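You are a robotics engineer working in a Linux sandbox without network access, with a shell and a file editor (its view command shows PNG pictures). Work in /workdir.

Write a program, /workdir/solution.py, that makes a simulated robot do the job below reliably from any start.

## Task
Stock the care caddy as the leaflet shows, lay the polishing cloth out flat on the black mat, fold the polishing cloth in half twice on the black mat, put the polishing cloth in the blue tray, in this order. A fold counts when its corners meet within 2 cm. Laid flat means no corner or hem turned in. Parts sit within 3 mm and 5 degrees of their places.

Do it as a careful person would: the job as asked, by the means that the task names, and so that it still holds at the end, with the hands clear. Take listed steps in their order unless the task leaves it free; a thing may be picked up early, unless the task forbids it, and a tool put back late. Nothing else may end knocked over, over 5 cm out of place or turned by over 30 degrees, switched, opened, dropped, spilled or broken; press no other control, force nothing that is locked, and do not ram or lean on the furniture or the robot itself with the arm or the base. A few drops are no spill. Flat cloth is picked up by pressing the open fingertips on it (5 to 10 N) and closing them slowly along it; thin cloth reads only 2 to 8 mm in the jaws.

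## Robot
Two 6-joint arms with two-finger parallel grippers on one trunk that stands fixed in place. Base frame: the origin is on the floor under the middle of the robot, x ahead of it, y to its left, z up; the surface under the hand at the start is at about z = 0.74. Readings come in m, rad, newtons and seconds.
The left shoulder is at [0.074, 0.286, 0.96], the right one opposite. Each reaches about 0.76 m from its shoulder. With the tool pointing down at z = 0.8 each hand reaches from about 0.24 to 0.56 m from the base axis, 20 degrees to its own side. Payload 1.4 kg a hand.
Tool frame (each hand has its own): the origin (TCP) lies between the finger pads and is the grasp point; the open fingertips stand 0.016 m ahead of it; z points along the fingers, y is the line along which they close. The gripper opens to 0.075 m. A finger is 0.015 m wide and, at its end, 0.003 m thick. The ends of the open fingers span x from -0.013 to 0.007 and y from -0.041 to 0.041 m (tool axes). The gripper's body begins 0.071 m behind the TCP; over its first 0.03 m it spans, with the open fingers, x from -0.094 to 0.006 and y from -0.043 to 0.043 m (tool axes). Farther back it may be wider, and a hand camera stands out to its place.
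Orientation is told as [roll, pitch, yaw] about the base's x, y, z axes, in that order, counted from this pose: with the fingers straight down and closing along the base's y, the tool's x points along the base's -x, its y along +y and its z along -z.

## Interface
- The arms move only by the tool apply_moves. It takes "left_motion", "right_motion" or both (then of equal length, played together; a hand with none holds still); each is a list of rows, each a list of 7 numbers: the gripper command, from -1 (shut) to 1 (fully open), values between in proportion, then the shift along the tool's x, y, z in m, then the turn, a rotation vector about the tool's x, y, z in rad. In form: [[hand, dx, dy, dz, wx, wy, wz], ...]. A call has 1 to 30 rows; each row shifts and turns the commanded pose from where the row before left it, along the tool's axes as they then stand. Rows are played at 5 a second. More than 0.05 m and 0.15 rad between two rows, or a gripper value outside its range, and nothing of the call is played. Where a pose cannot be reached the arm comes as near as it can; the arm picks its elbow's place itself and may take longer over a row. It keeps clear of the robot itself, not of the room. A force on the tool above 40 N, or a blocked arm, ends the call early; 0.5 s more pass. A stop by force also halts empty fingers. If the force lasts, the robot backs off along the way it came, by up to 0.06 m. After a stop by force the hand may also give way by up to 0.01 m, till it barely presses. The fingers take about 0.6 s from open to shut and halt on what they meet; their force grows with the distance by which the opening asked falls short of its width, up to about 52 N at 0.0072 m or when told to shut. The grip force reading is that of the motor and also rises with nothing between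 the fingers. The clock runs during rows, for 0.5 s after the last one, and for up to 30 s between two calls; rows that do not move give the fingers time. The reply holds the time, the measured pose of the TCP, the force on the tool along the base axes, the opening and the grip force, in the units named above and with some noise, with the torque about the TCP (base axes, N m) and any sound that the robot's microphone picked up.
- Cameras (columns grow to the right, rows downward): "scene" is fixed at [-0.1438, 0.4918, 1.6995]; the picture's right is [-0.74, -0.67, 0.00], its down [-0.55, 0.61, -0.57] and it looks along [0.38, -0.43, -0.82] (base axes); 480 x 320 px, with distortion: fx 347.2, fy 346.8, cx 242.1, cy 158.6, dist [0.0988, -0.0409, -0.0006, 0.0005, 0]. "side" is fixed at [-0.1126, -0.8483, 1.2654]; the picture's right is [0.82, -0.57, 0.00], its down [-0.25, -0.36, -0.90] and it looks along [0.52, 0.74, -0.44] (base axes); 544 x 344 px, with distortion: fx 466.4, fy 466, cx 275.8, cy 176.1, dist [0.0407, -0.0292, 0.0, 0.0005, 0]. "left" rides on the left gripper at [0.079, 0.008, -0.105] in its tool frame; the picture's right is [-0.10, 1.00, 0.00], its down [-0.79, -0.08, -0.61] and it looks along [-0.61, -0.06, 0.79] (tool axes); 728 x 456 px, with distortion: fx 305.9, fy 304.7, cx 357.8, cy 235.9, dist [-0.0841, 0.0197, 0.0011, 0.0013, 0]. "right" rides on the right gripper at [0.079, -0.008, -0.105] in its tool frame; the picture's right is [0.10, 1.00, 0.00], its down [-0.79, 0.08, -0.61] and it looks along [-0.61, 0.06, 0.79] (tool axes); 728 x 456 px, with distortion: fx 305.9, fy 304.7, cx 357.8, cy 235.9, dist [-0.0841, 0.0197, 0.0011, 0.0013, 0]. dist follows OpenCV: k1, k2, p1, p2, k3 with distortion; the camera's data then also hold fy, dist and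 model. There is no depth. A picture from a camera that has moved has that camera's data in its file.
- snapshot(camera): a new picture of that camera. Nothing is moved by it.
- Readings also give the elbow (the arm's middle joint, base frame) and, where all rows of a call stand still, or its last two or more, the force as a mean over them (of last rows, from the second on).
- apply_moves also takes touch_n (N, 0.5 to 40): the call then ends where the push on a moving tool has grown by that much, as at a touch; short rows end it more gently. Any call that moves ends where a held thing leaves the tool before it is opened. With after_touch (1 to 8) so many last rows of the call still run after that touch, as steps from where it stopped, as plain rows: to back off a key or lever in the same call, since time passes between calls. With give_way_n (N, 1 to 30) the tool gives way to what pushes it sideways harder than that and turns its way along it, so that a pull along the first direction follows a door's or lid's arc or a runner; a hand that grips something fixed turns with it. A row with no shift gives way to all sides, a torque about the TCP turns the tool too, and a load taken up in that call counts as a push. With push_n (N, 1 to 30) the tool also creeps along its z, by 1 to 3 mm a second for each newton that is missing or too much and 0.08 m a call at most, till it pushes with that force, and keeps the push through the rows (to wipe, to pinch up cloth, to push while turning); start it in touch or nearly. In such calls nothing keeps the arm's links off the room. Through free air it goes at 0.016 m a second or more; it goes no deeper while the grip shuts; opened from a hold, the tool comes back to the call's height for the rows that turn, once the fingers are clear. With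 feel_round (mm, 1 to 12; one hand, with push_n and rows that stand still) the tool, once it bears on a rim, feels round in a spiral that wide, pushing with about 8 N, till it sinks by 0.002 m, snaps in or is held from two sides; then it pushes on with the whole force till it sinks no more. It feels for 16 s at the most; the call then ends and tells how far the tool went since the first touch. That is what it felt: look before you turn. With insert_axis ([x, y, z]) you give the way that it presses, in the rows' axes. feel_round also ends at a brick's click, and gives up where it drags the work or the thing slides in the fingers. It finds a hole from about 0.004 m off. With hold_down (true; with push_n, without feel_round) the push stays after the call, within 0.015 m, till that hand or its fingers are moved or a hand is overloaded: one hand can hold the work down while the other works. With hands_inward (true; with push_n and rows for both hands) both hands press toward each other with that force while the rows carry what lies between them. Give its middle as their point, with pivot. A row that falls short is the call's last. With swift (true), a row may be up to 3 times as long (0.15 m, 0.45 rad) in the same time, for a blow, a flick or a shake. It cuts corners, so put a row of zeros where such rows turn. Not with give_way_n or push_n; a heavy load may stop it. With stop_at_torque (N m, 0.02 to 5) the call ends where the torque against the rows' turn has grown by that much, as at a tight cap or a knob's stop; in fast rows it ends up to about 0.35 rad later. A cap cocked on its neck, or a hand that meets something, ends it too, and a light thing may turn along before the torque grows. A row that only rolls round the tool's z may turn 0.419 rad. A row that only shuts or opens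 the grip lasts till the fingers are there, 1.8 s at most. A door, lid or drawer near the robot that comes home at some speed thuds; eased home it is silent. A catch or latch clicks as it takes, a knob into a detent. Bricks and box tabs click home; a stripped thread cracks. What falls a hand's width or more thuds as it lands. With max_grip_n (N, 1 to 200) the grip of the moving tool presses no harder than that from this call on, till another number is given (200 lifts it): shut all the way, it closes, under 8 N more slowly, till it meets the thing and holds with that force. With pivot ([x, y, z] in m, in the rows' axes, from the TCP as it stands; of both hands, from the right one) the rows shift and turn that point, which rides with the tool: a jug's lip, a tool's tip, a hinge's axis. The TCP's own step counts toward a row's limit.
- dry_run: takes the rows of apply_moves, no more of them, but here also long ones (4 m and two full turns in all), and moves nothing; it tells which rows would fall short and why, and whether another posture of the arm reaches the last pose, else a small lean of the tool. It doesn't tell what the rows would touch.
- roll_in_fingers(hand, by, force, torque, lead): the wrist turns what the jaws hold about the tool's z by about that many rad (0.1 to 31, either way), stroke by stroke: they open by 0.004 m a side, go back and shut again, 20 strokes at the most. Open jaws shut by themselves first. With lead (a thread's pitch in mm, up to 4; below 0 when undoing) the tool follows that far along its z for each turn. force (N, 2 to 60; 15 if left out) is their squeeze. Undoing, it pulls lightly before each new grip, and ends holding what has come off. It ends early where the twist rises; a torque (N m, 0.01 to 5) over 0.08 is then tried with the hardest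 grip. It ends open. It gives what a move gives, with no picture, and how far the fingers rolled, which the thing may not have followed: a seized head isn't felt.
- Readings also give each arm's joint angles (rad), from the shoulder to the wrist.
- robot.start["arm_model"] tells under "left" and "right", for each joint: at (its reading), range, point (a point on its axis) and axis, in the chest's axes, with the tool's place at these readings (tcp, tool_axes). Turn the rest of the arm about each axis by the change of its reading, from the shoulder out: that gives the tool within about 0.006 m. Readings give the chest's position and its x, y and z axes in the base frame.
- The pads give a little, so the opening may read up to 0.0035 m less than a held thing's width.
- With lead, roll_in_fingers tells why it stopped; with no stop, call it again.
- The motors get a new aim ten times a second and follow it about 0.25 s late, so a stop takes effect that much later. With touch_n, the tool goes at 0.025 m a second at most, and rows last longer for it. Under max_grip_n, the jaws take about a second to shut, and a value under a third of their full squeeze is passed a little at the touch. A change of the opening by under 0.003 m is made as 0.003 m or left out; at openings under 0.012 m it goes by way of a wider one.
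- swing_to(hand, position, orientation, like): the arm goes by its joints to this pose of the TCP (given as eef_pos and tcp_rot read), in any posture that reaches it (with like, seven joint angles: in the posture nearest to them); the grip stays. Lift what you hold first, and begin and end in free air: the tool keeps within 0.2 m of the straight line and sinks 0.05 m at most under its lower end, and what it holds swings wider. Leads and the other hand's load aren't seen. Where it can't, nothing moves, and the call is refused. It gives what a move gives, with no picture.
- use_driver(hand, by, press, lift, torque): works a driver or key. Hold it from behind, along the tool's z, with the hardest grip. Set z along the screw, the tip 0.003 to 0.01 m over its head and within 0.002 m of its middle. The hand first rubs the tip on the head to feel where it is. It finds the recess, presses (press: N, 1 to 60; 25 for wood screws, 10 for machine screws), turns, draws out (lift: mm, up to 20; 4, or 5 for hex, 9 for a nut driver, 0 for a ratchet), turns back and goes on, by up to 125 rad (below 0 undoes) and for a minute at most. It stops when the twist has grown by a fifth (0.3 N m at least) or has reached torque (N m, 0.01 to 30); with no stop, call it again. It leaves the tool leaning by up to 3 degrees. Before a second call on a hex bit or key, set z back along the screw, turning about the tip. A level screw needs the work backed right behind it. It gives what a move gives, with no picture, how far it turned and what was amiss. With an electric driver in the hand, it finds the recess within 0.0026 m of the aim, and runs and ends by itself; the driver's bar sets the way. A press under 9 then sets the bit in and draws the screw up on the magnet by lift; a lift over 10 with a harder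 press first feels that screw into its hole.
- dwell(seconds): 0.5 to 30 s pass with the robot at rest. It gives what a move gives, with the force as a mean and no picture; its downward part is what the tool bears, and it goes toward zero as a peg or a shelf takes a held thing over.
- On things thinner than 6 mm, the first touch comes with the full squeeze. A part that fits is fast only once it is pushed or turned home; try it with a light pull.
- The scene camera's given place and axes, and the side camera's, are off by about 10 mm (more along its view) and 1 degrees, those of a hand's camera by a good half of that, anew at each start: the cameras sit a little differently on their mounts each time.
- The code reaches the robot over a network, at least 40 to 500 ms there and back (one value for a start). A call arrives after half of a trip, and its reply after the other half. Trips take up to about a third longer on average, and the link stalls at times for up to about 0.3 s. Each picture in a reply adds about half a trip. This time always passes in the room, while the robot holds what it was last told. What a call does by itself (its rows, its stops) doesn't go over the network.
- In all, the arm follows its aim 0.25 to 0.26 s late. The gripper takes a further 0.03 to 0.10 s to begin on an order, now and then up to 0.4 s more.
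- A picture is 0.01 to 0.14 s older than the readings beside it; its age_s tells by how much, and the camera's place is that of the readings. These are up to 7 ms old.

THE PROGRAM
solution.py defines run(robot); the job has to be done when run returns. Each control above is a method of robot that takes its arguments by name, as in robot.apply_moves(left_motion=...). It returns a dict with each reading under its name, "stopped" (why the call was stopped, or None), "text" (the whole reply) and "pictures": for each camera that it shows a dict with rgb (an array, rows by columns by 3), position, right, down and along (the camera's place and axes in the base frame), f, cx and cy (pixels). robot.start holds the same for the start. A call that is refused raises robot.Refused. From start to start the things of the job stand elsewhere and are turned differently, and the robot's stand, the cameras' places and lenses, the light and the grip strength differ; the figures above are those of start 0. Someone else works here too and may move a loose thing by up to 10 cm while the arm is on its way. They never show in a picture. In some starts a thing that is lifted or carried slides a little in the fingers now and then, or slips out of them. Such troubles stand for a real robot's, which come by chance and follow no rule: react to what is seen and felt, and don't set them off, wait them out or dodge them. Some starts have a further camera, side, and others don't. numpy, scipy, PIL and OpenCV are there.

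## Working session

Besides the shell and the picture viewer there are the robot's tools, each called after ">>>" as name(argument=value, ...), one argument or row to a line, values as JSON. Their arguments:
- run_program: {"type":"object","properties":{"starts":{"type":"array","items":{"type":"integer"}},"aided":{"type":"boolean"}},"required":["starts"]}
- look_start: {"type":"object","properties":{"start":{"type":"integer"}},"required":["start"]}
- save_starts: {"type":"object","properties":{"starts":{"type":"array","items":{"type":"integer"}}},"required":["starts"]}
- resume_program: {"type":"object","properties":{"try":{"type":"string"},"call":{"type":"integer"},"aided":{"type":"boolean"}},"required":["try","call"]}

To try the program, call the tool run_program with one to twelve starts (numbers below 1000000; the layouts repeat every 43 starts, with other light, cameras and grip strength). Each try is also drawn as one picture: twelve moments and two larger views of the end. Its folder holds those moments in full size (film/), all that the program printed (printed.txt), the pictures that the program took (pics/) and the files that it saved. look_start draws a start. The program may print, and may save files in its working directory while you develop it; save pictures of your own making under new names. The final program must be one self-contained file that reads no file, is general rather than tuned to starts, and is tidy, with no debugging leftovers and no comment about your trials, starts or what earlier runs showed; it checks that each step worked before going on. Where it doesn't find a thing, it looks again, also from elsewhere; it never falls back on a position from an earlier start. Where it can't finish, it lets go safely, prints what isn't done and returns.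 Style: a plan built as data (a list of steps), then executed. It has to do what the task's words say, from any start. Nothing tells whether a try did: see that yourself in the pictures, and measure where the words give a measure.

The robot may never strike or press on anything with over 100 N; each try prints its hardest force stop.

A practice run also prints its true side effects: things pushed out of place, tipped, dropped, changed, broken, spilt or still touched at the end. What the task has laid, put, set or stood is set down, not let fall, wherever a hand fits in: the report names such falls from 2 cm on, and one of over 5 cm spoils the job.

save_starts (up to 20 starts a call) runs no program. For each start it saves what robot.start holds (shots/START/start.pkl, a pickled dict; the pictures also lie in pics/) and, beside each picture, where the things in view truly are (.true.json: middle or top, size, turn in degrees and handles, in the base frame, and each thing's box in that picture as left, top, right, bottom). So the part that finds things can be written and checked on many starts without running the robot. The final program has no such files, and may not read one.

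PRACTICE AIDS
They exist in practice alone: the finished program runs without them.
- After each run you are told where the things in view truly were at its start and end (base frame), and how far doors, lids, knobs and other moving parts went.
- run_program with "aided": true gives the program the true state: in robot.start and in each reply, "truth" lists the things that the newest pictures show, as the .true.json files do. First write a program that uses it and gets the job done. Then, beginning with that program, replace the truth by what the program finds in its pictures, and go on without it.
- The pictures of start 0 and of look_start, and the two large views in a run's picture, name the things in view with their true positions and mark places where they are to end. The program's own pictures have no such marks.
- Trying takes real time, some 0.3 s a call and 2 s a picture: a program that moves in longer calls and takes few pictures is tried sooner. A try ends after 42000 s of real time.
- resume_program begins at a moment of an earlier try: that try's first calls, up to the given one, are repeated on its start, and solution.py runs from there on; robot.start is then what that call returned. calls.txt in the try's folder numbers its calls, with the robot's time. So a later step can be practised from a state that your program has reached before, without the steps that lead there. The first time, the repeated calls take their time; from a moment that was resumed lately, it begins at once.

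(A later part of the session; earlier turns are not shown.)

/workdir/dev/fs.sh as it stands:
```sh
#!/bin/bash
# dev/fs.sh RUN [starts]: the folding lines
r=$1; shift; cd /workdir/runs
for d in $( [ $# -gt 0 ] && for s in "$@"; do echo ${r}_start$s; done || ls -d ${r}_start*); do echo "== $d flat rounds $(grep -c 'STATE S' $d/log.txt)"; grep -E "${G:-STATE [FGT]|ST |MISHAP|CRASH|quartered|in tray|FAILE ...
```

```bash
cd /workdir; G="STATE [FGT]|HEM" N=200 dev/fs.sh 168 | cut -c1-230
```

```text
== 168_start19 flat rounds 17
[98] HEM l W 50 F 7.3 w 2.3 in [23,16] tails [-105,128] slid [4,-1] tilt 1
[98] HEM r W 50 F 6.6 w 2.1 in [5,21] tails [-132,119] slid [6,0] tilt -0
[106] F4 open 0.52 a0433 fill 0.905 dent 15 yaw 4 box [156,306] mat 1 MEET {10:23,32:39} z [2,4,1,11] xy [[57,154],[69,134],[61,-153],[88,-126]]
[341] HEM l W 50 F 4.0 w 2.1 in [11,19] tails [-123,132] slid [2,-2] tilt 1
[341] HEM r W 50 F 11.0 w 2.2 in [24,16] tails [-109,132] slid [1,0] tilt -2
[349] F14 open 0.5 a0414 fill 0.969 dent 5 yaw 0 box [147,291] mat 1 MEET {10:8,32:6} z [1,5,7,3] xy [[75,147],[75,140],[80,-141],[75,-140]]
[419] G15 open 0.41 a0336 fill 0.720 dent 94 yaw 1 box [179,261] mat 1 MEET {10:38,32:5} z [1,8,8,4] xy [[88,94],[93,56],[93,-84],[89,-84]]
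[531] HEM l W 50 F 10.9 w 9.6 in [21,20] tails [-112,130] slid [1,0] tilt 1
[531] HEM r W 50 F 7.0 w 6.5 in [18,14] tails [-114,135] slid [3,0] tilt -0
[539] F20 open 0.52 a0421 fill 0.979 dent 3 yaw 1 box [147,293] mat 1 MEET {10:9,32:8} z [1,5,6,1] xy [[65,148],[71,142],[80,-142],[73,-140]]
[582] G21 open 0.28 a0217 fill 0.798 dent 41 yaw 3 box [169,161] mat 1 at [[-29,-20,6],[-21,-1,2],[30,12,4],[19,10,3]] MAX 67 xy 67
== 168_start217 flat rounds 28
== 168_start219 flat rounds 18
== 168_start235 flat rounds 17
[251] HEM l W 50 F 10.2 w 2.2 in [37,19] tails [-104,127] slid [3,-1] tilt 1
[251] HEM r W 50 F 4.8 w 2.2 in [13,16] tails [-131,121] slid [2,1] tilt -1
[259] F10 open 0.5 a0422 fill 0.979 dent 2 yaw 0 box [145,297] mat 1 MEET {10:7,32:11} z [4,1,3,1] xy [[65,-149],[65,-142],[61,145],[70,139]]
[334] G11 open 0.3 a0237 fill 0.832 dent 18 yaw 11 box [173,164] mat 1 at [[13,1,4],[-21,-18,5],[-23,-17,1],[31,34,5]] MAX 74 xy 74
== 168_start241 flat rounds 14
[333] HEM l W 50 F 10.7 w 2.3 in [25,9] tails [-122,131] slid [0,0] tilt -0
[333] HEM r W 50 F 8.4 w 2.3 in [26,12] tails [-114,130] slid [0,-1] tilt -4
[341] F5 open 0.56 a0456 fill 0.982 dent 2 yaw -0 box [159,292] mat 1 MEET {21:32,30:31} z [1,1,1,3] xy [[41,144],[43,-141],[75,-142],[72,144]]
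[388] HEM l W 50 F 10.3 w 8.4 in [36,15] tails [-102,117] slid [3,0] tilt -1
[388] HEM r W 50 F 7.2 w 2.3 in [25,24] tails [-122,112] slid [4,2] tilt 1
[397] F7 open 0.41 a0327 fill 0.790 dent 116 yaw -48 box [145,286] mat 0 MEET {21:89,30:23} z [1,1,1,1] xy [[29,127],[-76,-70],[-46,-154],[29,104]]
[572] HEM l W 50 F 5.0 w 2.7 in [25,20] tails [-122,117] slid [2,-1] tilt -1
[572] HEM r W 50 F 7.7 w 2.3 in [20,34] tails [-123,101] slid [5,2] tilt -4
[580] F14 open 0.51 a0418 fill 0.935 dent 3 yaw 1 box [147,304] mat 1 MEET {21:22,30:24} z [6,1,1,6] xy [[47,155],[72,-130],[58,-148],[65,138]]
== 168_start248 flat rounds 10
[126] HEM l W 38 F 10.3 w 2.4 in [13,17] tails [-141,111] slid [3,-1] tilt -1
[126] HEM r W 38 F 8.7 w 2.2 in [20,16] tails [-129,121] slid [1,0] tilt 1
[134] F5 open 0.51 a0430 fill 0.967 dent 2 yaw 0 box [150,297] mat 1 MEET {21:9,30:12} z [1,1,9,8] xy [[49,159],[68,-127],[67,-132],[56,151]]
[167] G6 open 0.5 a0418 fill 0.949 dent 4 yaw 0 box [150,294] mat 1 MEET {21:7,30:11} z [1,1,7,7] xy [[53,156],[70,-124],[70,-129],[59,148]]
[244] G7 open 0.26 a0210 fill 0.914 dent 5 yaw -0 box [145,158] mat 1 at [[-4,-10,2],[-2,-8,4],[2,-6,10],[4,25,1]] MAX 36 xy 36
[379] HEM l W 38 F 9.5 w 2.2 in [17,14] tails [-143,106] slid [4,-1] tilt -0
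[379] HEM r W 38 F 9.8 w 2.2 in [17,14] tails [-120,121] slid [1,1] tilt 2
[387] F12 open 0.51 a0428 fill 0.983 dent 2 yaw 1 box [148,293] mat 1 MEET {21:19,30:6} z [1,5,9,4] xy [[51,156],[57,-116],[69,-131],[54,151]]
[464] G13 open 0.26 a0214 fill 0.924 dent 4 yaw -2 box [156,148] mat 1 at [[-7,-14,1],[-3,15,6],[8,-6,15],[1,4,2]] MAX 30 xy 29
== 168_start254 flat rounds 15
[144] HEM l W 38 F 10.7 w 2.0 in [13,25] tails [-116,113] slid [1,-1] tilt -4
[144] HEM r W 38 F 10.2 w 2.0 in [16,11] tails [-115,135] slid [0,0] tilt 3
[153] F6 open 0.52 a0432 fill 0.921 dent 10 yaw -2 box [155,302] mat 1 MEET {21:29,30:26} z [8,1,3,4] xy [[73,-150],[64,122],[52,149],[68,-124]]
== 168_start256 flat rounds 13
[136] HEM l W 38 F 11.5 w 2.0 in [22,15] tails [-125,124] slid [0,0] tilt -2
[136] HEM r W 38 F 6.0 w 2.0 in [16,17] tails [-125,127] slid [2,1] tilt 5
[144] F5 open 0.5 a0421 fill 0.947 dent 3 yaw 1 box [147,303] mat 1 MEET {21:14,30:7} z [8,10,1,1] xy [[73,-142],[68,140],[59,146],[75,-142]]
[218] G6 open 0.45 a0365 fill 0.780 dent 84 yaw 4 box [163,287] mat 1 MEET {21:27,30:16} z [6,2,1,1] xy [[98,-94],[78,99],[61,120],[87,-105]]
== 168_start3 flat rounds 12
[129] HEM l W 50 F 9.4 w 2.2 in [39,17] tails [-122,107] slid [2,0] tilt -0
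[129] HEM r W 50 F 8.7 w 2.2 in [18,15] tails [-136,116] slid [3,-1] tilt -0
[137] F5 open 0.52 a0422 fill 0.975 dent 1 yaw 1 box [146,297] mat 1 MEET {10:9,32:15} z [1,1,1,1] xy [[63,-140],[65,-131],[41,154],[53,144]]
[210] G6 open 0.27 a0213 fill 0.898 dent 12 yaw -12 box [151,157] mat 1 at [[-3,-3,3],[-11,-8,2],[-5,-7,1],[19,18,5]] MAX 39 xy 39
== 168_start4 flat rounds 16
[265] HEM l W 38 F 12.4 w 2.3 in [18,16] tails [-132,116] slid [2,-1] tilt 1
[265] HEM r W 38 F 7.1 w 2.0 in [19,14] tails [-130,121] slid [2,1] tilt 4
[273] F11 open 0.51 a0429 fill 0.979 dent 2 yaw 0 box [149,294] mat 1 MEET {21:9,30:10} z [3,3,11,13] xy [[66,-143],[65,143],[60,142],[65,-142]]
[358] G12 open 0.28 a0219 fill 0.870 dent 15 yaw -5 box [159,158] mat 1 at [[13,-8,1],[-45,8,1],[19,4,1],[13,-3,15]] MAX 64 xy 64
== 168_start5 flat rounds 11
[163] HEM l W 50 F 8.3 w 2.1 in [20,19] tails [-130,116] slid [2,0] tilt -2
[163] HEM r W 50 F 6.4 w 8.5 in [22,18] tails [-132,111] slid [1,0] tilt -1
[171] F6 open 0.51 a0419 fill 0.971 dent 2 yaw -2 box [146,296] mat 1 MEET {10:6,32:9} z [2,1,1,8] xy [[64,139],[64,133],[44,-151],[46,-145]]
[244] G7 open 0.28 a0225 fill 0.930 dent 8 yaw 3 box [159,152] mat 1 at [[-1,5,3],[-8,-7,1],[-1,-9,2],[11,11,9]] MAX 27 xy 26
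== 168_start7 flat rounds 15
[187] HEM l W 50 F 9.8 w 2.3 in [20,17] tails [-122,126] slid [0,1] tilt 1
[187] HEM r W 50 F 6.0 w 2.3 in [16,15] tails [-128,123] slid [4,1] tilt 3
[195] F7 open 0.53 a0427 fill 0.985 dent 2 yaw -0 box [148,293] mat 1 MEET {21:2,30:7} z [3,3,3,9] xy [[75,136],[70,-145],[68,-147],[70,135]]
[287] G8 open 0.48 a0410 fill 0.894 dent 10 yaw 8 box [158,290] mat 0 MEET {21:4,30:6} z [3,1,3,8] xy [[59,133],[95,-117],[93,-120],[57,129]]
[518] HEM l W 50 F 8.9 w 2.3 in [18,15] tails [-123,129] slid [2,1] tilt 1
[518] HEM r W 50 F 12.8 w 2.3 in [38,17] tails [-108,100] slid [1,-1] tilt -1
[526] F17 open 0.51 a0422 fill 0.966 dent 2 yaw -3 box [148,295] mat 1 MEET {21:27,30:5} z [5,3,5,2] xy [[78,137],[59,-127],[59,-154],[79,133]]
[576] G18 open 0.27 a0219 fill 0.912 dent 4 yaw 0 box [154,156] mat 1 at [[8,1,1],[3,24,3],[-5,-14,5],[-5,-12,1]] MAX 40 xy 40
```

```bash
cd /workdir; G="STATE [FGT]|MISHAP|FALL|STOPPED|LATE|END|far |near " N=200 dev/fs.sh 164 | cut -c1-200; diff bak_src_164/l_folding.py src/l_folding.py
```

```text
== 164_start217 flat rounds 0
[496] STOPPED a step could not be finished File "solution.py", line 2815, in run
[497] END
== 164_start219 flat rounds 0
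[267] STOPPED a step could not be finished File "solution.py", line 2815, in run
[268] END
== 164_start227 flat rounds 17
[375] note apply_moves {} {'right hand out of reach, approached as far as the arm can': 'row 15 (row 15: joint 4 at its end (1 is at the shoulder); short by 0.032 m and 0.017 rad)'}
[435] MISHAP the cloth did not come up in the fingers 
[600] F17 open 0.51 a0422 fill 0.970 dent 2 yaw 1 box [148,293] mat 1 MEET {10:22,32:16} z [22,1,7,23] xy [[74,125],[75,132],[69,-149],[65,-147]]
[610] ST far 0:[38,106,21] 1:[40,113,1] 2:[31,-130,7] 3:[26,-127,22] z 15 w [34] top 26
[613] near [22,-1,3] edge -16 ends 287 [7,287,0] hand [104,-3,14]
[630] G18 open 0.25 a0201 fill 0.945 dent 3 yaw -9 box [147,145] mat 1 at [[-1,24,1],[-4,-8,2],[2,-10,9],[3,-5,25]] MAX 39 xy 35
[647] T19 open 0.25 a0214 fill 0.980 dent 1 yaw -1 box [148,147] mat 0 at [[-4,2,1],[-2,-3,3],[5,-2,13],[1,3,29]] MAX 28 xy 10 tray [89,88] mid [14,14] top 0.773
[647] END
== 164_start228 flat rounds 18
[374] note apply_moves {} {'left hand out of reach, approached as far as the arm can': 'row 1 (row 1: the arm would meet the other arm; short by 0.006 m and 0.0 rad)'}
[687] LATE
[687] END
== 164_start235 flat rounds 23
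[245] note apply_moves {} {'left hand out of reach, approached as far as the arm can': 'row 1 (row 1: the arm would meet the other arm; short by 0.007 m and 0.0 rad)'}
[246] note apply_moves {} {'right hand out of reach, approached as far as the arm can': 'row 1 (row 1: the arm would meet the other arm; short by 0.008 m and 0.017 rad)'}
[247] note apply_moves {} {'left hand out of reach, approached as far as the arm can': 'row 1 (row 1: the arm would meet the other arm; short by 0.027 m and 0.017 rad)'}
[251] note apply_moves {} {'left hand out of reach, approached as far as the arm can': 'row 2 (row 2: the arm would meet the other arm; short by 0.01 m and 0.0 rad)', 'right hand out of reach, approac
[254] note apply_moves {} {'left hand out of reach, approached as far as the arm can': 'row 2 (row 2: the arm would meet the other arm; short by 0.016 m and 0.0 rad)'}
[255] note apply_moves {} {'left hand out of reach, approached as far as the arm can': 'row 1 (row 1: the arm would meet the other arm; short by 0.027 m and 0.017 rad)'}
[256] note apply_moves {} {'left hand out of reach, approached as far as the arm can': 'row 1 (row 1: the arm would meet the other arm; short by 0.018 m and 0.017 rad)'}
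[257] note apply_moves {} {'left hand out of reach, approached as far as the arm can': 'row 1 (row 1: the arm would meet the other arm; short by 0.02 m and 0.017 rad)'}
[259] note apply_moves {} {'left hand out of reach, approached as far as the arm can': 'row 1 (row 1: the arm would meet the other arm; short by 0.027 m and 0.017 rad)'}
[260] MISHAP the cloth did not come up in the fingers 
[385] MISHAP the cloth is not where it was seen 
[430] F8 open 0.51 a0424 fill 0.975 dent 2 yaw -2 box [149,293] mat 1 MEET {21:14,30:5} z [8,13,17,10] xy [[61,-151],[61,130],[74,135],[60,-146]]
[440] ST far 0:[18,-130,10] 1:[37,109,11] 2:[51,112,13] 3:[19,-122,10] z 30 w [32] top 40
[443] near [47,-3,3] edge -27 ends 292 [20,291,0] hand [90,-14,15]
[459] G9 open 0.27 a0215 fill 0.915 dent 4 yaw -9 box [152,155] mat 1 at [[-14,-13,15],[-3,-1,1],[11,-1,5],[5,16,14]] MAX 36 xy 36
[459] FALL BACK
[671] F17 open 0.54 a0431 fill 0.904 dent 12 yaw -0 box [156,306] mat 1 MEET {21:19,30:38} z [1,1,7,9] xy [[36,-157],[68,125],[68,144],[69,-139]]
[671] FALL BACK
[862] MISHAP the cloth is not where it was seen 
[912] MISHAP the hands cannot get at the cloth there 
[915] LATE
[915] END
== 164_start236 flat rounds 30
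[267] MISHAP a hand could not get to where it was sent 
[284] note apply_moves {} {'left hand out of reach, approached as far as the arm can': 'row 7 (row 7: joint 4 at its end (1 is at the shoulder); short by 0.012 m and 0.035 rad)'}
[285] note apply_moves {} {'right hand out of reach, approached as far as the arm can': "row 7 (row 7: the arm can't take that pose from this posture; short by 0.023 m and 0.087 rad)"}
[498] MISHAP the cloth is not where it was seen 
[538] MISHAP the cloth is not where it was seen 
[567] MISHAP the cloth did not come up in the fingers 
[738] F23 open 0.52 a0421 fill 0.975 dent 4 yaw -1 box [148,292] mat 1 MEET {21:11,30:11} z [1,17,21,11] xy [[66,-150],[66,117],[67,128],[61,-150]]
[750] ST far 0:[27,-135,1] 1:[38,95,17] 2:[42,104,21] 3:[24,-131,11] z 15 w [29] top 25
[753] near [32,1,3] edge -16 ends 291 [20,290,0] hand [97,-6,14]
[768] G24 open 0.25 a0192 fill 0.924 dent 4 yaw -6 box [143,145] mat 1 at [[1,-13,15],[4,10,1],[-8,7,6],[4,-2,25]] MAX 27 xy 23
[768] FALL BACK
[891] LATE
[891] END
== 164_start240 flat rounds 18
[568] F13 open 0.49 a0413 fill 0.963 dent 2 yaw 0 box [146,293] mat 1 MEET {21:34,30:28} z [32,30,8,11] xy [[54,-132],[47,122],[60,145],[35,-128]]
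[578] ST far 0:[18,-109,26] 1:[13,105,29] 2:[31,126,8] 3:[-9,-106,10] z 29 w [27] top 35
[581] near [42,6,3] edge -18 ends 298 [5,298,0] hand [96,-14,15]
[596] G14 open 0.25 a0213 fill 0.835 dent 41 yaw -3 box [153,167] mat 0 at [[14,-4,37],[-15,27,1],[14,-14,7],[-13,-10,19]] MAX 56 xy 51
[596] FALL BACK
[611] note apply_moves {} {'right hand out of reach, approached as far as the arm can': 'row 1 (row 1: the arm would meet the other arm; short by 0.026 m and 0.0 rad)'}
[612] note apply_moves {} {'right hand out of reach, approached as far as the arm can': 'row 1 (row 1: the arm would meet the other arm; short by 0.028 m and 0.017 rad)'}
[616] note apply_moves {} {'right hand out of reach, approached as far as the arm can': 'row 1 (row 1: the arm would meet the other arm; short by 0.02 m and 0.017 rad)'}
[617] MISHAP the cloth did not come up in the fingers 
[618] note apply_moves {} {'left hand out of reach, approached as far as the arm can': 'row 1 (row 1: the arm would meet the other arm; short by 0.007 m and 0.017 rad)'}
[621] note apply_moves {} {'left hand out of reach, approached as far as the arm can': 'row 1 (row 1: the arm would meet the other arm; short by 0.017 m and 0.017 rad)'}
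[700] LATE
[700] END
== 164_start241 flat rounds 22
[474] F9 open 0.52 a0412 fill 0.981 dent 2 yaw -0 box [144,292] mat 1 MEET {21:19,30:9} z [1,1,20,10] xy [[66,142],[64,-141],[63,-139],[63,140]]
[492] ST far 0:[29,125,1] 1:[30,-121,1] 2:[33,-115,15] 3:[35,97,6] z 16 w [27] top 23
[495] near [41,-2,3] edge -31 ends 301 [4,301,0] hand [89,1,14]
[511] G10 open 0.25 a0193 fill 0.902 dent 5 yaw -5 box [145,147] mat 1 at [[-6,-17,1],[-7,-19,2],[2,-12,14],[11,48,7]] MAX 70 xy 69
[511] FALL BACK
[703] F18 open 0.54 a0443 fill 0.929 dent 7 yaw 3 box [157,304] mat 1 MEET {10:26,32:46} z [5,1,1,2] xy [[57,156],[45,133],[34,-149],[76,-130]]
[703] FALL BACK
[833] LATE
[833] END
== 164_start248 flat rounds 22
[90] note apply_moves {} {'right hand out of reach, approached as far as the arm can': "row 1 (row 1: the arm would meet the robot's body; short by 0.003 m and 0.0 rad)"}
[91] note apply_moves {} {'right hand out of reach, approached as far as the arm can': "row 1 (row 1: the arm would meet the robot's body; short by 0.017 m and 0.017 rad)"}
[360] F5 open 0.51 a0415 fill 0.953 dent 4 yaw 2 box [149,293] mat 1 MEET {21:4,30:9} z [1,1,3,4] xy [[53,-131],[46,154],[47,158],[62,-128]]
[370] ST far 0:[10,-113,4] 1:[7,134,2] 2:[9,137,3] 3:[29,-88,1] z 20 w [32] top 31
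[373] near [25,2,3] edge -13 ends 291 [-8,291,0] hand [106,2,12]
[389] G6 open 0.27 a0206 fill 0.837 dent 18 yaw -9 box [157,157] mat 1 at [[-4,-15,1],[-24,3,1],[-5,8,1],[33,4,1]] MAX 57 xy 57
[389] FALL BACK
[544] note apply_moves {} {'right hand out of reach, approached as far as the arm can': 'row 1 (row 1: the arm would meet the other arm; short by 0.008 m and 0.017 rad)'}
[686] F20 open 0.51 a0425 fill 0.978 dent 2 yaw 0 box [149,292] mat 1 MEET {10:8,32:2} z [4,9,12,10] xy [[49,156],[54,152],[63,-130],[63,-128]]
[702] ST far 0:[-4,147,4] 1:[8,129,4] 2:[21,-110,7] 3:[7,-124,13] z 16 w [22] top 24
[705] near [26,5,3] edge -24 ends 311 [-3,311,0] hand [104,0,13]
[723] G21 open 0.36 a0281 fill 0.737 dent 28 yaw 6 box [235,162] mat 1 MEET {21:26,30:57} z [2,1,2,18] xy [[-109,-45],[63,-48],[89,-49],[-84,-94]]
[723] FALL BACK
[824] F26 open 0.51 a0427 fill 0.985 dent 2 yaw 0 box [148,293] mat 1 MEET {21:4,30:9} z [2,4,8,3] xy [[64,-132],[56,155],[54,155],[63,-123]]
[824] LATE
[824] END
== 164_start251 flat rounds 14
[297] note apply_moves {} {'right hand out of reach, approached as far as the arm can': 'row 1 (row 1: the arm would meet the other arm; short by 0.012 m and 0.017 rad)'}
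[298] note apply_moves {} {'left hand out of reach, approached as far as the arm can': 'row 1 (row 1: the arm would meet the other arm; short by 0.012 m and 0.0 rad)'}
[299] note apply_moves {} {'right hand out of reach, approached as far as the arm can': 'row 1 (row 1: the arm would meet the other arm; short by 0.019 m and 0.0 rad)'}
[303] note apply_moves stopped in row 2 (left hand): the arm was blocked (arm near the other arm)
[304] note apply_moves {} {'left hand out of reach, approached as far as the arm can': 'row 1 (row 1: the arm would meet the other arm; short by 0.01 m and 0.0 rad)'}
[307] note apply_moves stopped in row 1 (left hand): the arm was blocked (arm near the other arm)
[308] note apply_moves {} {'left hand out of reach, approached as far as the arm can': 'row 1 (row 1: the arm would meet the other arm; short by 0.007 m and 0.0 rad)', 'right hand out of reach, approa
[310] note apply_moves {} {'right hand out of reach, approached as far as the arm can': 'row 1 (row 1: the arm would meet the other arm; short by 0.008 m and 0.0 rad)'}
[312] note apply_moves {} {'left hand out of reach, approached as far as the arm can': 'row 1 (row 1: the arm would meet the other arm; short by 0.024 m and 0.017 rad)'}
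[313] MISHAP the cloth did not come up in the fingers 
[315] note apply_moves {} {'left hand out of reach, approached as far as the arm can': 'row 1 (row 1: the arm would meet the other arm; short by 0.006 m and 0.0 rad)'}
[324] note apply_moves {} {'left hand out of reach, approached as far as the arm can': 'row 22 (row 22: the arm would meet the other arm; short by 0.014 m and 0.017 rad)'}
[326] note apply_moves {} {'left hand out of reach, approached as far as the arm can': 'row 2 (row 2: the arm would meet the other arm; short by 0.015 m and 0.0 rad)', 'right hand out of reach, approa
[328] note apply_moves {} {'left hand out of reach, approached as far as the arm can': 'row 2 (row 2: the arm would meet the other arm; short by 0.021 m and 0.0 rad)', 'right hand out of reach, approa
[329] MISHAP a hand could not get to where it was sent 
[509] F14 open 0.53 a0424 fill 0.987 dent 1 yaw 0 box [147,292] mat 1 MEET {21:3,30:3} z [1,1,3,4] xy [[74,145],[76,-140],[75,-143],[73,144]]
[519] ST far 0:[42,125,1] 1:[36,-119,1] 2:[37,-121,3] 3:[41,124,5] z 18 w [42] top 25
[522] near [20,0,3] edge -15 ends 286 [6,286,0] hand [109,-7,12]
[538] G15 open 0.26 a0212 fill 0.970 dent 1 yaw -2 box [148,148] mat 1 at [[-1,-5,3],[-3,-5,4],[1,-2,5],[3,11,1]] MAX 17 xy 17
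[555] T16 open 0.26 a0211 fill 0.926 dent 4 yaw -0 box [154,148] mat 0 at [[0,-3,4],[-2,-4,4],[0,-3,6],[1,9,1]] MAX 13 xy 12 tray [82,100] mid [6,22] top 0.768
[556] END
== 164_start254 flat rounds 21
[291] note apply_moves {} {'left hand out of reach, approached as far as the arm can': 'row 1 (row 1: the arm would meet the other arm; short by 0.005 m and 0.0 rad)'}
[316] note apply_moves {} {'left hand out of reach, approached as far as the arm can': 'row 5 (row 5: the arm would meet the other arm; short by 0.025 m and 0.017 rad)'}
[317] note apply_moves {} {'left hand out of reach, approached as far as the arm can': 'row 1 (row 1: the arm would meet the other arm; short by 0.016 m and 0.017 rad)'}
[418] F11 open 0.49 a0421 fill 0.968 dent 5 yaw -1 box [149,292] mat 1 MEET {10:4,32:2} z [3,3,1,2] xy [[76,-141],[74,-145],[77,140],[77,142]]
[430] ST far 0:[45,-120,1] 1:[26,-144,8] 2:[41,127,1] 3:[44,120,5] z 27 w [20] top 35
[433] near [46,-9,3] edge -15 ends 304 [-6,304,0] hand [93,-4,15]
[450] G12 open 0.28 a0228 fill 0.819 dent 22 yaw -16 box [157,177] mat 1 at [[29,18,1],[-27,-19,7],[-13,-10,1],[11,9,2]] MAX 67 xy 67
[450] FALL BACK
[579] F19 open 0.52 a0422 fill 0.961 dent 7 yaw -1 box [147,299] mat 1 MEET {10:12,32:30} z [1,7,5,11] xy [[78,-143],[77,-132],[49,151],[75,136]]
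[591] ST far 0:[24,-144,1] 1:[32,-121,4] 2:[32,123,5] 3:[38,123,12] z 32 w [20] top 39
[594] near [30,-3,3] edge -15 ends 297 [-2,297,0] hand [104,-2,15]
[609] G20 open 0.3 a0233 fill 0.749 dent 23 yaw -22 box [151,206] mat 1 at [[-44,-29,1],[53,2,1],[46,0,4],[-55,28,9]] MAX 112 xy 112
[609] FALL BACK
[697] LATE
[697] END
== 164_start256 flat rounds 5
[379] F5 open 0.51 a0421 fill 0.982 dent 1 yaw -1 box [147,291] mat 1 MEET {10:11,32:5} z [12,1,1,6] xy [[71,135],[71,138],[67,-144],[69,-145]]
[395] ST far 0:[37,110,12] 1:[37,114,1] 2:[28,-124,1] 3:[30,-125,6] z 36 w [67] top 46
[398] near [43,-13,3] edge -17 ends 287 [2,287,0] hand [109,0,16]
[415] G6 open 0.26 a0215 fill 0.956 dent 1 yaw -9 box [154,146] mat 1 at [[4,5,1],[5,1,3],[-7,-4,2],[-3,-2,9]] MAX 14 xy 14
[432] T7 open 0.26 a0213 fill 0.963 dent 1 yaw -5 box [151,147] mat 0 at [[6,7,1],[5,2,3],[-7,-4,2],[-4,-3,9]] MAX 16 xy 16 tray [79,92] mid [1,18] top 0.76
[432] END
15c15,16
<     FAR_INSET, FAR_FORCE, FOLD_INSET, BELOW = 0.018, 10.0, 0.011, 0.004
---
>     FAR_WIDTH, FAR_INSET, FAR_FORCE, FAR_LEAN, FAR_TRIES = 0.052, 0.014, 11.0, 4, 4
>     FOLD_INSET, BELOW, HEM_LEAN = 0.011, 0.004, 0.15
27c28
<         return self.is_bundle() and self.on_mat() and self.quad.fill > 0.925 and self.quad.dent < 0.009 and self.quad.box.max() < 0.159
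---
>         return self.is_bundle() and self.on_mat() and self.seen.area > 0.0208 and self.quad.fill > 0.925 and self.quad.dent < 0.009 and self.quad.box.max() < 0.159
66c67
<         for askew, lean in itertools.product((0.0, 0.2, 0.4), (0.15, 0.27, 0.0)):
---
>         for askew, lean in itertools.product((0.0, 0.2, 0.4), (self.HEM_LEAN, 0.27, 0.0)):
72c73
<                     tracks.append(Track(side, Grasp(point, inward), 3 * askew + abs(lean - 0.15), [first] + poses))
---
>                     tracks.append(Track(side, Grasp(point, inward), 3 * askew + abs(lean - self.HEM_LEAN), [first] + poses))
83c84,88
<             held = self.pinch(poses, self.HEM_WIDTH, self.FORCE, 0.022)
---
>             self.press(poses, self.FORCE)
>             pressed(self, list(poses))
>             self.gather(poses, self.HEM_WIDTH)
>             stage(self, list(poses), 'hems')
>             held = self.take_up(poses, 0.022)
124,126c129,132
<     def edge_beyond(self, heel, ahead):
<         """How far the cloth's far edge lies beyond the left fingers' heels, as they stand on it or next to it."""
<         cloth = Footprint([self.cell.look("left")], heel, 0.06, heel[2], step=0.0005)
---
>     def edge_beyond(self, side, ahead):
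>         """How far the cloth's far edge lies beyond the fingers' heels, as they stand on it or next to it."""
>         heel = apply(self.cell.pose(side), self.HEEL)
>         cloth = Footprint([self.cell.look(side)], heel, 0.07, heel[2], step=0.0005)
128c134
<         near = (np.abs(aside) < 0.04) & (np.abs(depth - 0.01) < 0.035)
---
>         near = (np.abs(aside) < 0.05) & (np.abs(depth - 0.01) < 0.035)
133,134c139,140
<     def stand_on_edge(self, pose, ahead, inset):
<         """Sets the left fingers' heels down lightly, again and again till they stand this far inside the edge and in line with the pose."""
---
>     def stand_on_edge(self, side, pose, ahead):
>         """Sets the fingers down lightly, again and again till their heels stand just inside the edge and in line with the pose."""
136,138c142,144
<         for _ in range(5):
<             cell.move({"left": [raised(aim, 0.026), raised(aim, -0.004)]}, speed=0.1, rest=1)
<             heel = apply(cell.pose("left"), self.HEEL)
---
>         for _ in range(4):
>             cell.move({side: [raised(aim, 0.022), raised(aim, -0.005)]}, speed=0.1, rest=1)
>             heel = apply(cell.pose(side), self.HEEL)
140c146
<             deep, aside = self.edge_beyond(heel, ahead) - inset, (heel - apply(pose, self.HEEL)) @ left
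---
>             deep, aside = self.edge_beyond(side, ahead) - self.FAR_INSET, (heel - apply(pose, self.HEEL)) @ left
142,143c148,149
<             say('   stand', I(heel - apply(pose, self.HEEL)), 'deep', I(deep * 10), 'aside', I(aside * 10), 'tilt', I(cell.pose('left')[2, 1] - pose[2, 1]), 'F', self.hands['left'].force.round(1))
<             if self.hands["left"].force[2] < 2 and heel[2] > MAT_Z + 0.0042:
---
>             say('   stand deep', I(deep * 10), 'aside', I(aside * 10), 'z', I(10 * (heel[2] - MAT_Z)), 'F', self.hands[side].force.round(1))
>             if self.hands[side].force[2] < 2 and heel[2] > MAT_Z + 0.0042:
148c154
<                 aim = shifted(aim, 0.8 * (deep * ahead - aside * left))
---
>                 aim = shifted(aim, 0.6 * (deep * ahead - aside * left))
150,176c156,200
<     def pinch_far_hems(self, far, near, ahead):
<         """The left hand pinches both layers' hems with the heels of its leaning fingers, and rolls out of the other's way."""
<         cell, yaw, left = self.cell, heading(ahead), np.cross(UP, ahead)
<         poses = [frame(axes, far - axes @ self.HEEL) for axes in tool_axes(yaw, np.radians(np.arange(14, 43, 4)))]
<         beyond = 0.02 * (level(cell.radial("left", far)) + UP)
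<         pose = next((pose for pose in poses if cell.room_at("left", shifted(pose, beyond), 0.04) > 0.002), None)
<         if pose is None:
<             raise Hindered("the hands cannot get at the cloth there")
<         cell.travel({"left": cell.above("left", shifted(pose, -0.02 * ahead), 0.09), "right": cell.stance("right", near + [0.03, -0.18, 0.16], yaw)},
<                     {"left": self.HEM_WIDTH, "right": self.WIDTH}, rest=1)
<         tag('st hover')
<         view = self.view_of_mat("left")
<         tag('do')
<         pose = shifted(pose @ view.mount @ inverse(view.pose) @ view.tool, -(self.FAR_INSET + 0.002) * ahead)
<         say('   lean', round(math.degrees(math.acos(-pose[2, 2]))))
<         for _ in range(3):
<             self.stand_on_edge(pose, ahead, self.FAR_INSET)
<             self.bear({"left": pose}, self.FAR_FORCE)
<             pressed(self, pose, ahead)
<             if self.gather({"left": frame(pose[:3, :3], cell.pose("left")[:3, 3])}, self.HEM_WIDTH, 0.016):
<                 stage(self, ["left"], 'far')
<                 tips = at_height(cell.tips("left"), MAT_Z + 0.018)
<                 return cell.move({"left": with_tips_at(tips, rolled(tool_axes(yaw, 0.12), -left, self.ASIDE))}, speed=0.1, rest=1)
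<             cell.set_grips({"left": grip_for(self.HEM_WIDTH)}, 3)
<             cell.shift({"left": 0.025 * UP}, speed=0.1)
<             stage(self, ["left"], 'again')
<         raise Hindered("the cloth did not come up in the fingers")
---
>     def far_pose(self, side, edge, ahead):
>         """The least leaning pose whose fingers stand on the far hems at this point of the edge, or None if it is out of reach."""
>         heel, beyond = edge - (self.FAR_INSET + 0.002) * ahead, 0.012 * (level(self.cell.radial(side, edge)) + UP)
>         poses = [frame(axes, heel - axes @ self.HEEL) for axes in tool_axes(heading(ahead), np.radians(np.arange(self.FAR_LEAN, 43, 2)))]
>         return next((pose for pose in poses if self.cell.room_at(side, shifted(pose, beyond), self.FAR_WIDTH) > 0.002), None)
> 
>     def far_middle(self, view, far, ahead):
>         """The middle of the halved cloth's far edge, as a picture shows it."""
>         cloth, left = self.footprint([view], far - 0.04 * ahead, 0.2), np.cross(UP, ahead)
>         beyond, aside = (cloth.outline[cloth.free] - far).dot(np.column_stack([ahead, left])).T
>         edge = (np.abs(aside) < 0.035) & (np.abs(beyond) < 0.045)
>         start = np.median(beyond[edge]) if edge.sum() > 10 else np.nan
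>         ends = [(np.abs(start - beyond - 0.045) < 0.025) & (sign * aside > 0.06) for sign in (-1, 1)]
>         if min(end.sum() for end in ends) < 15:
>             raise Hindered("the cloth is not where it was seen")
>         return far + start * ahead + np.mean([np.median(aside[end]) for end in ends]) * left
> 
>     def has_both_hems(self, side, ahead):
>         return self.hands[side].width > 0.0026
> 
>     def pinch_far_hems(self, side, far, ahead):
>         """Pinches both layers' hems by their middle; a pinch that did not gather them evenly is undone and made anew."""
>         cell = self.cell
>         for _ in range(self.FAR_TRIES):
>             begin_try(self)
>             cell.move({side: cell.above(side, with_tips_at(far - 0.02 * ahead, tool_axes(heading(ahead), 0.2)), 0.095)}, {side: grip_for(self.FAR_WIDTH)}, rest=1)
>             tag('st hover')
>             view = self.view_of_mat(side)
>             tag('do')
>             far = self.far_middle(view, far, ahead)
>             pose = self.far_pose(side, far, ahead)
>             if pose is None:
>                 raise Hindered("the hands cannot get at the cloth there")
>             pose = pose @ view.mount @ inverse(view.pose) @ view.tool
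>             self.stand_on_edge(side, pose, ahead)
>             self.bear({side: pose}, self.FAR_FORCE)
>             pressed(self, [side])
>             self.gather([side], self.FAR_WIDTH)
>             here = {side: frame(pose[:3, :3], cell.pose(side)[:3, 3])}
>             if self.has_both_hems(side, ahead) and self.take_up(here, 0.016):
>                 stage(self, [side], 'far')
>                 return
>             self.ungather([side], self.FAR_WIDTH)
>             cell.move({side: raised(here[side], 0.02)}, speed=0.12)
>         raise Hindered("the cloth's hems did not come up evenly in the fingers")
178,179c202,203
<     def pinch_fold(self, near, ahead):
<         """The right hand pinches the fold by its middle, and leaves a little more to the half that will lie below."""
---
>     def pinch_fold(self, side, near, ahead):
>         """Pinches the fold by its middle, and leaves a little more to the half that will lie below."""
182c206
<             cell.move({"right": with_tips_at(near + 0.065 * UP, axes)}, {"right": grip_for(self.WIDTH)}, rest=1)
---
>             cell.move({side: with_tips_at(near + 0.065 * UP, axes)}, {side: grip_for(self.WIDTH)}, rest=1)
184c208
<             cloth = self.close_up("right", near + 0.06 * ahead, 0.2)
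---
>             cloth = self.close_up(side, near + 0.06 * ahead, 0.2)
191,193c215,217
<             say('   near', I(middle - near), 'edge', I(edge), 'ends', I(apart(*ends)), I(ends[1] - ends[0]), 'hand', I(cell.tips('left') - middle))
<             point = at_height(middle + (edge + self.FOLD_INSET) * ahead - self.BELOW * left, MAT_Z)
<             if self.pinch({"right": with_tips_at(point, axes)}, self.WIDTH, self.FORCE, 0.018):
---
>             say('   near', I(middle - near), 'edge', I(edge), 'ends', I(apart(*ends)), I(ends[1] - ends[0]), 'hand', I(cell.tips(other_side(side)) - middle))
>             point = at_height(middle + (edge + self.FOLD_INSET) * ahead + self.hands[side].sign * self.BELOW * left, MAT_Z)
>             if self.pinch({side: with_tips_at(point, axes)}, self.WIDTH, self.FORCE, 0.018):
199c223
<         ahead = level(self.quad.yaw)
---
>         cell, yaw = self.cell, self.quad.yaw
201,204c225,233
<         self.pinch_far_hems(far, near, ahead)
<         self.pinch_fold(near, ahead)
<         stage(self, ['right'], 'pinched')
<         self.lay_over()
---
>         first, second = SIDES if far[1] > -0.005 else SIDES[::-1]
>         ahead, outward = level(yaw), level(yaw + self.hands[first].sign * math.pi / 2)
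>         cell.travel({first: cell.stance(first, far - 0.03 * ahead + 0.1 * UP, yaw), second: cell.stance(second, near + [0.03, 0, 0.16] - 0.18 * outward, yaw)},
>                     {first: self.FAR_WIDTH, second: self.WIDTH})
>         self.pinch_far_hems(first, far, ahead)
>         cell.move({first: with_tips_at(at_height(cell.tips(first), MAT_Z + 0.018), rolled(tool_axes(yaw, 0.12), -outward, self.ASIDE))}, speed=0.1, rest=1)
>         self.pinch_fold(second, near, ahead)
>         stage(self, [second], 'pinched')
>         self.lay_over(first, second)
206c235,236
<     def lay_over(self):
---
>     def lay_over(self, far_side, near_side):
>         """Lifts the cloth, with the hands rolled so that the right one is upright, and lays it down toward the left."""
208,209c238
<         poses = {side: cell.pose(side) for side in SIDES}
<         middle, span = np.mean([cell.tips(side) for side in SIDES], axis=0), cell.tips("left") - cell.tips("right")
---
>         middle, span = np.mean([cell.tips(side) for side in SIDES], axis=0), cell.tips(far_side) - cell.tips(near_side)
211c240
<         stations = [(at_height(middle, MAT_Z + rise), share) for rise, share in ((0.07, 0.0), (0.13, 0.0), (0.175, 0.5))]
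---
>         stations = [(at_height(middle, MAT_Z + rise), share) for rise, share in ((0.07, 0.0), (0.13, 0.2), (0.175, 0.7))]
213,217c242,246
<         ways = {}
<         for side, pose in poses.items():
<             turns = [rot(-share * heading(span) * UP) for _, share in stations]
<             offset = self.hands[side].sign * (apart(span, np.zeros(3)) - 0.002) / 2 * level(heading(span))
<             ways[side] = [cell.leaning(side, point + turn @ offset, rot(-share * self.quad.yaw * UP) @ pose[:3, :3], width=0.01) for (point, share), turn in zip(stations, turns)]
---
>         roll, ways = self.ASIDE * (far_side == "right"), {}
>         for side, sign in ((far_side, 1), (near_side, -1)):
>             half = sign * (apart(span, np.zeros(3)) - 0.002) / 2
>             ways[side] = [cell.leaning(side, point + half * level((1 - share) * heading(span)),
>                                        rolled(rot(-share * self.quad.yaw * UP) @ cell.pose(side)[:3, :3], -left, share * roll), width=0.01) for point, share in stations]
```

```bash
cd /workdir; ls -d --time-style=+%H:%M:%S -l runs/13[4-7]* runs/14[5-8]* runs/15[2-9]* runs/16[013]* | awk '{print $6,$7}' | tr '\n' ';'; echo; ls dev; grep -E "STATE|act" runs/168_start248/log.txt | cut -c1-170 | head -40
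```

```text
23:53:30 runs/134_start5;00:05:38 runs/135_start5;00:22:40 runs/136_start5;00:28:17 runs/137_start5;01:35:55 runs/145_start5;01:48:39 runs/146_start5;01:58:34 runs/147_start5;02:05:16 runs/148_start5;03:49:33 runs/152_start5;03:56:29 runs/153_start5;04:04:14 runs/154_start5;04:13:13 runs/155_start5;04:25:02 runs/156_start5;04:35:48 runs/157_start5;04:45:34 runs/158_start5;05:04:58 runs/159_start5;05:18:01 runs/160_start5;05:35:18 runs/161_start5;07:02:21 runs/163_start5;
ar.py
balls.npy
cal.pkl
cl.py
cs.sh
curl.py
fake.py
ff.py
fs.sh
g2.py
g3.py
gg.py
hh.py
hooks.py
jw.py
lat.py
lg.sh
lib.py
ls.sh
mk.sh
off.py
ov.py
probe_data.pkl
reach.py
resume.txt
seatstat.py
seq.py
sheet.py
st.py
strip.py
summ.py
summ2.py
sv.py
t.py
t1.py
t2.py
t3.py
t4.py
t_arch.py
t_blunt.py
t_cal.py
t_cal2.py
t_data.py
t_drift.py
t_dry.py
t_end.py
t_f.py
t_f1.py
t_f2.py
t_face.py
t_face2.py
t_fix.py
t_free.py
t_holes.py
t_mid.py
t_mount.py
t_over.py
t_part.py
t_plan.py
t_probe.py
t_probe2.py
t_probe3.py
t_probe4.py
t_roll.py
t_seat.py
t_shape.py
t_sim.py
t_sur.py
t_tips.py
t_tr.py
t_tumble.py
t_turn.py
t_two.py
t_two2.py
t_two3.py
t_two4.py
t_two5.py
t_v.py
tg.py
tips.pkl
tp.py
undefined.py
vv.py
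x_a.py
x_c.py
x_calib.py
x_cloth1.py
x_cloth2.py
x_cloth3.py
x_cloth4.py
x_cloth5.py
x_common.py
x_dev.py
x_dry.py
x_e.py
x_f.py
x_fold1.py
x_fold2.py
x_fold3.py
x_fric.py
x_g.py
x_h.py
x_iron.py
x_k.py
x_late.py
x_lib.py
x_p.py
x_probe.py
x_q.py
x_r.py
x_run.py
x_s.py
x_sim.py
x_smoke.py
x_smoke2.py
x_stock.py
x_t.py
x_two.py
x_v.py
x_w.py
xs.py
zz.py
[19 t22.7 r58] STATE S0 open 0.22 area 0.0190 
[20 t22.7 r61]   act drape 0.03 ['0+']
[37 t52.5 r254] STATE S1 open 0.43 area 0.0340 
[38 t52.5 r257]   act hang 0.37 ['2', '-', 0.24]
[57 t95.8 r634] STATE S2 open 0.66 area 0.0542 
[60 t95.8 r642]   act hang 0.47 ['2', '3', 0.24]
[82 t133.7 r879] STATE S3 open 0.87 area 0.0722 sides [241,262,283,290] fill 0.912 dent 11 yaw -0 off [12,-5] miss [5,-13,3,11] blunt [3,-1,2,3] true [7,1,4,-6] z [1,0,1,
[82 t133.7 r879]   act tauten ()
[111 t162.1 r993] STATE S4 open 0.99 area 0.0798 sides [282,283,281,282] fill 0.968 dent 7 yaw -1 off [-2,-1] miss [3,0,1,4] blunt [5,2,2,3] true [0,9,0,-13] z [1,6,3,10]
[134 t193.7 r1239] STATE F5 open 0.51 area 0.0430 sides [146,293,146,291] fill 0.967 dent 2 yaw 0 box [150,297] mat 1 MEET {21:9,30:12} z [1,1,9,8] xy [[49,159],[68,-127]
[167 t236.8 r1399] STATE G6 open 0.5 area 0.0418 sides [141,289,143,293] fill 0.949 dent 4 yaw 0 box [150,294] mat 1 MEET {21:7,30:11} z [1,1,7,7] xy [[53,156],[70,-124],
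[244 t350.4 r2181] STATE G7 open 0.26 area 0.0210 sides [141,160,145,135] fill 0.914 dent 5 yaw -0 box [145,158] mat 1 at [[-4,-10,2],[-2,-8,4],[2,-6,10],[4,25,1]] MAX 36
[249 t357.3 r2204]   act drape 0.07 ['-']
[267 t404.7 r2528] STATE S8 open 0.42 area 0.0328 
[269 t404.7 r2533]   act hang 0.56 ['-', '2+', 0.24]
[298 t442.4 r2785] STATE S9 open 0.38 area 0.0299 
[299 t442.4 r2788]   act hang 0.58 ['2', '3', 0.24]
[332 t485.4 r3045] STATE S10 open 0.87 area 0.0727 sides [244,250,295,288] fill 0.886 dent 12 yaw 1 off [22,-11] miss [9,-12,5,14] blunt [12,1,4,5] true [22,-5,4,-2] z [1
[332 t485.4 r3045]   act tauten ()
[363 t514.3 r3153] STATE S11 open 0.97 area 0.0782 sides [279,279,276,281] fill 0.956 dent 4 yaw 0 off [-2,-1] miss [9,-1,-1,1] blunt [12,0,5,4] true [19,7,-4,-14] z [1,6
[387 t542.6 r3321] STATE F12 open 0.51 area 0.0428 sides [146,288,147,294] fill 0.983 dent 2 yaw 1 box [148,293] mat 1 MEET {21:19,30:6} z [1,5,9,4] xy [[51,156],[57,-116
[464 t663.2 r4126] STATE G13 open 0.26 area 0.0214 sides [160,151,142,136] fill 0.924 dent 4 yaw -2 box [156,148] mat 1 at [[-7,-14,1],[-3,15,6],[8,-6,15],[1,4,2]] MAX 30
[469 t670.3 r4142]   act drape 0.05 ['-']
[485 t707.5 r4369] STATE S14 open 0.27 area 0.0212 
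```

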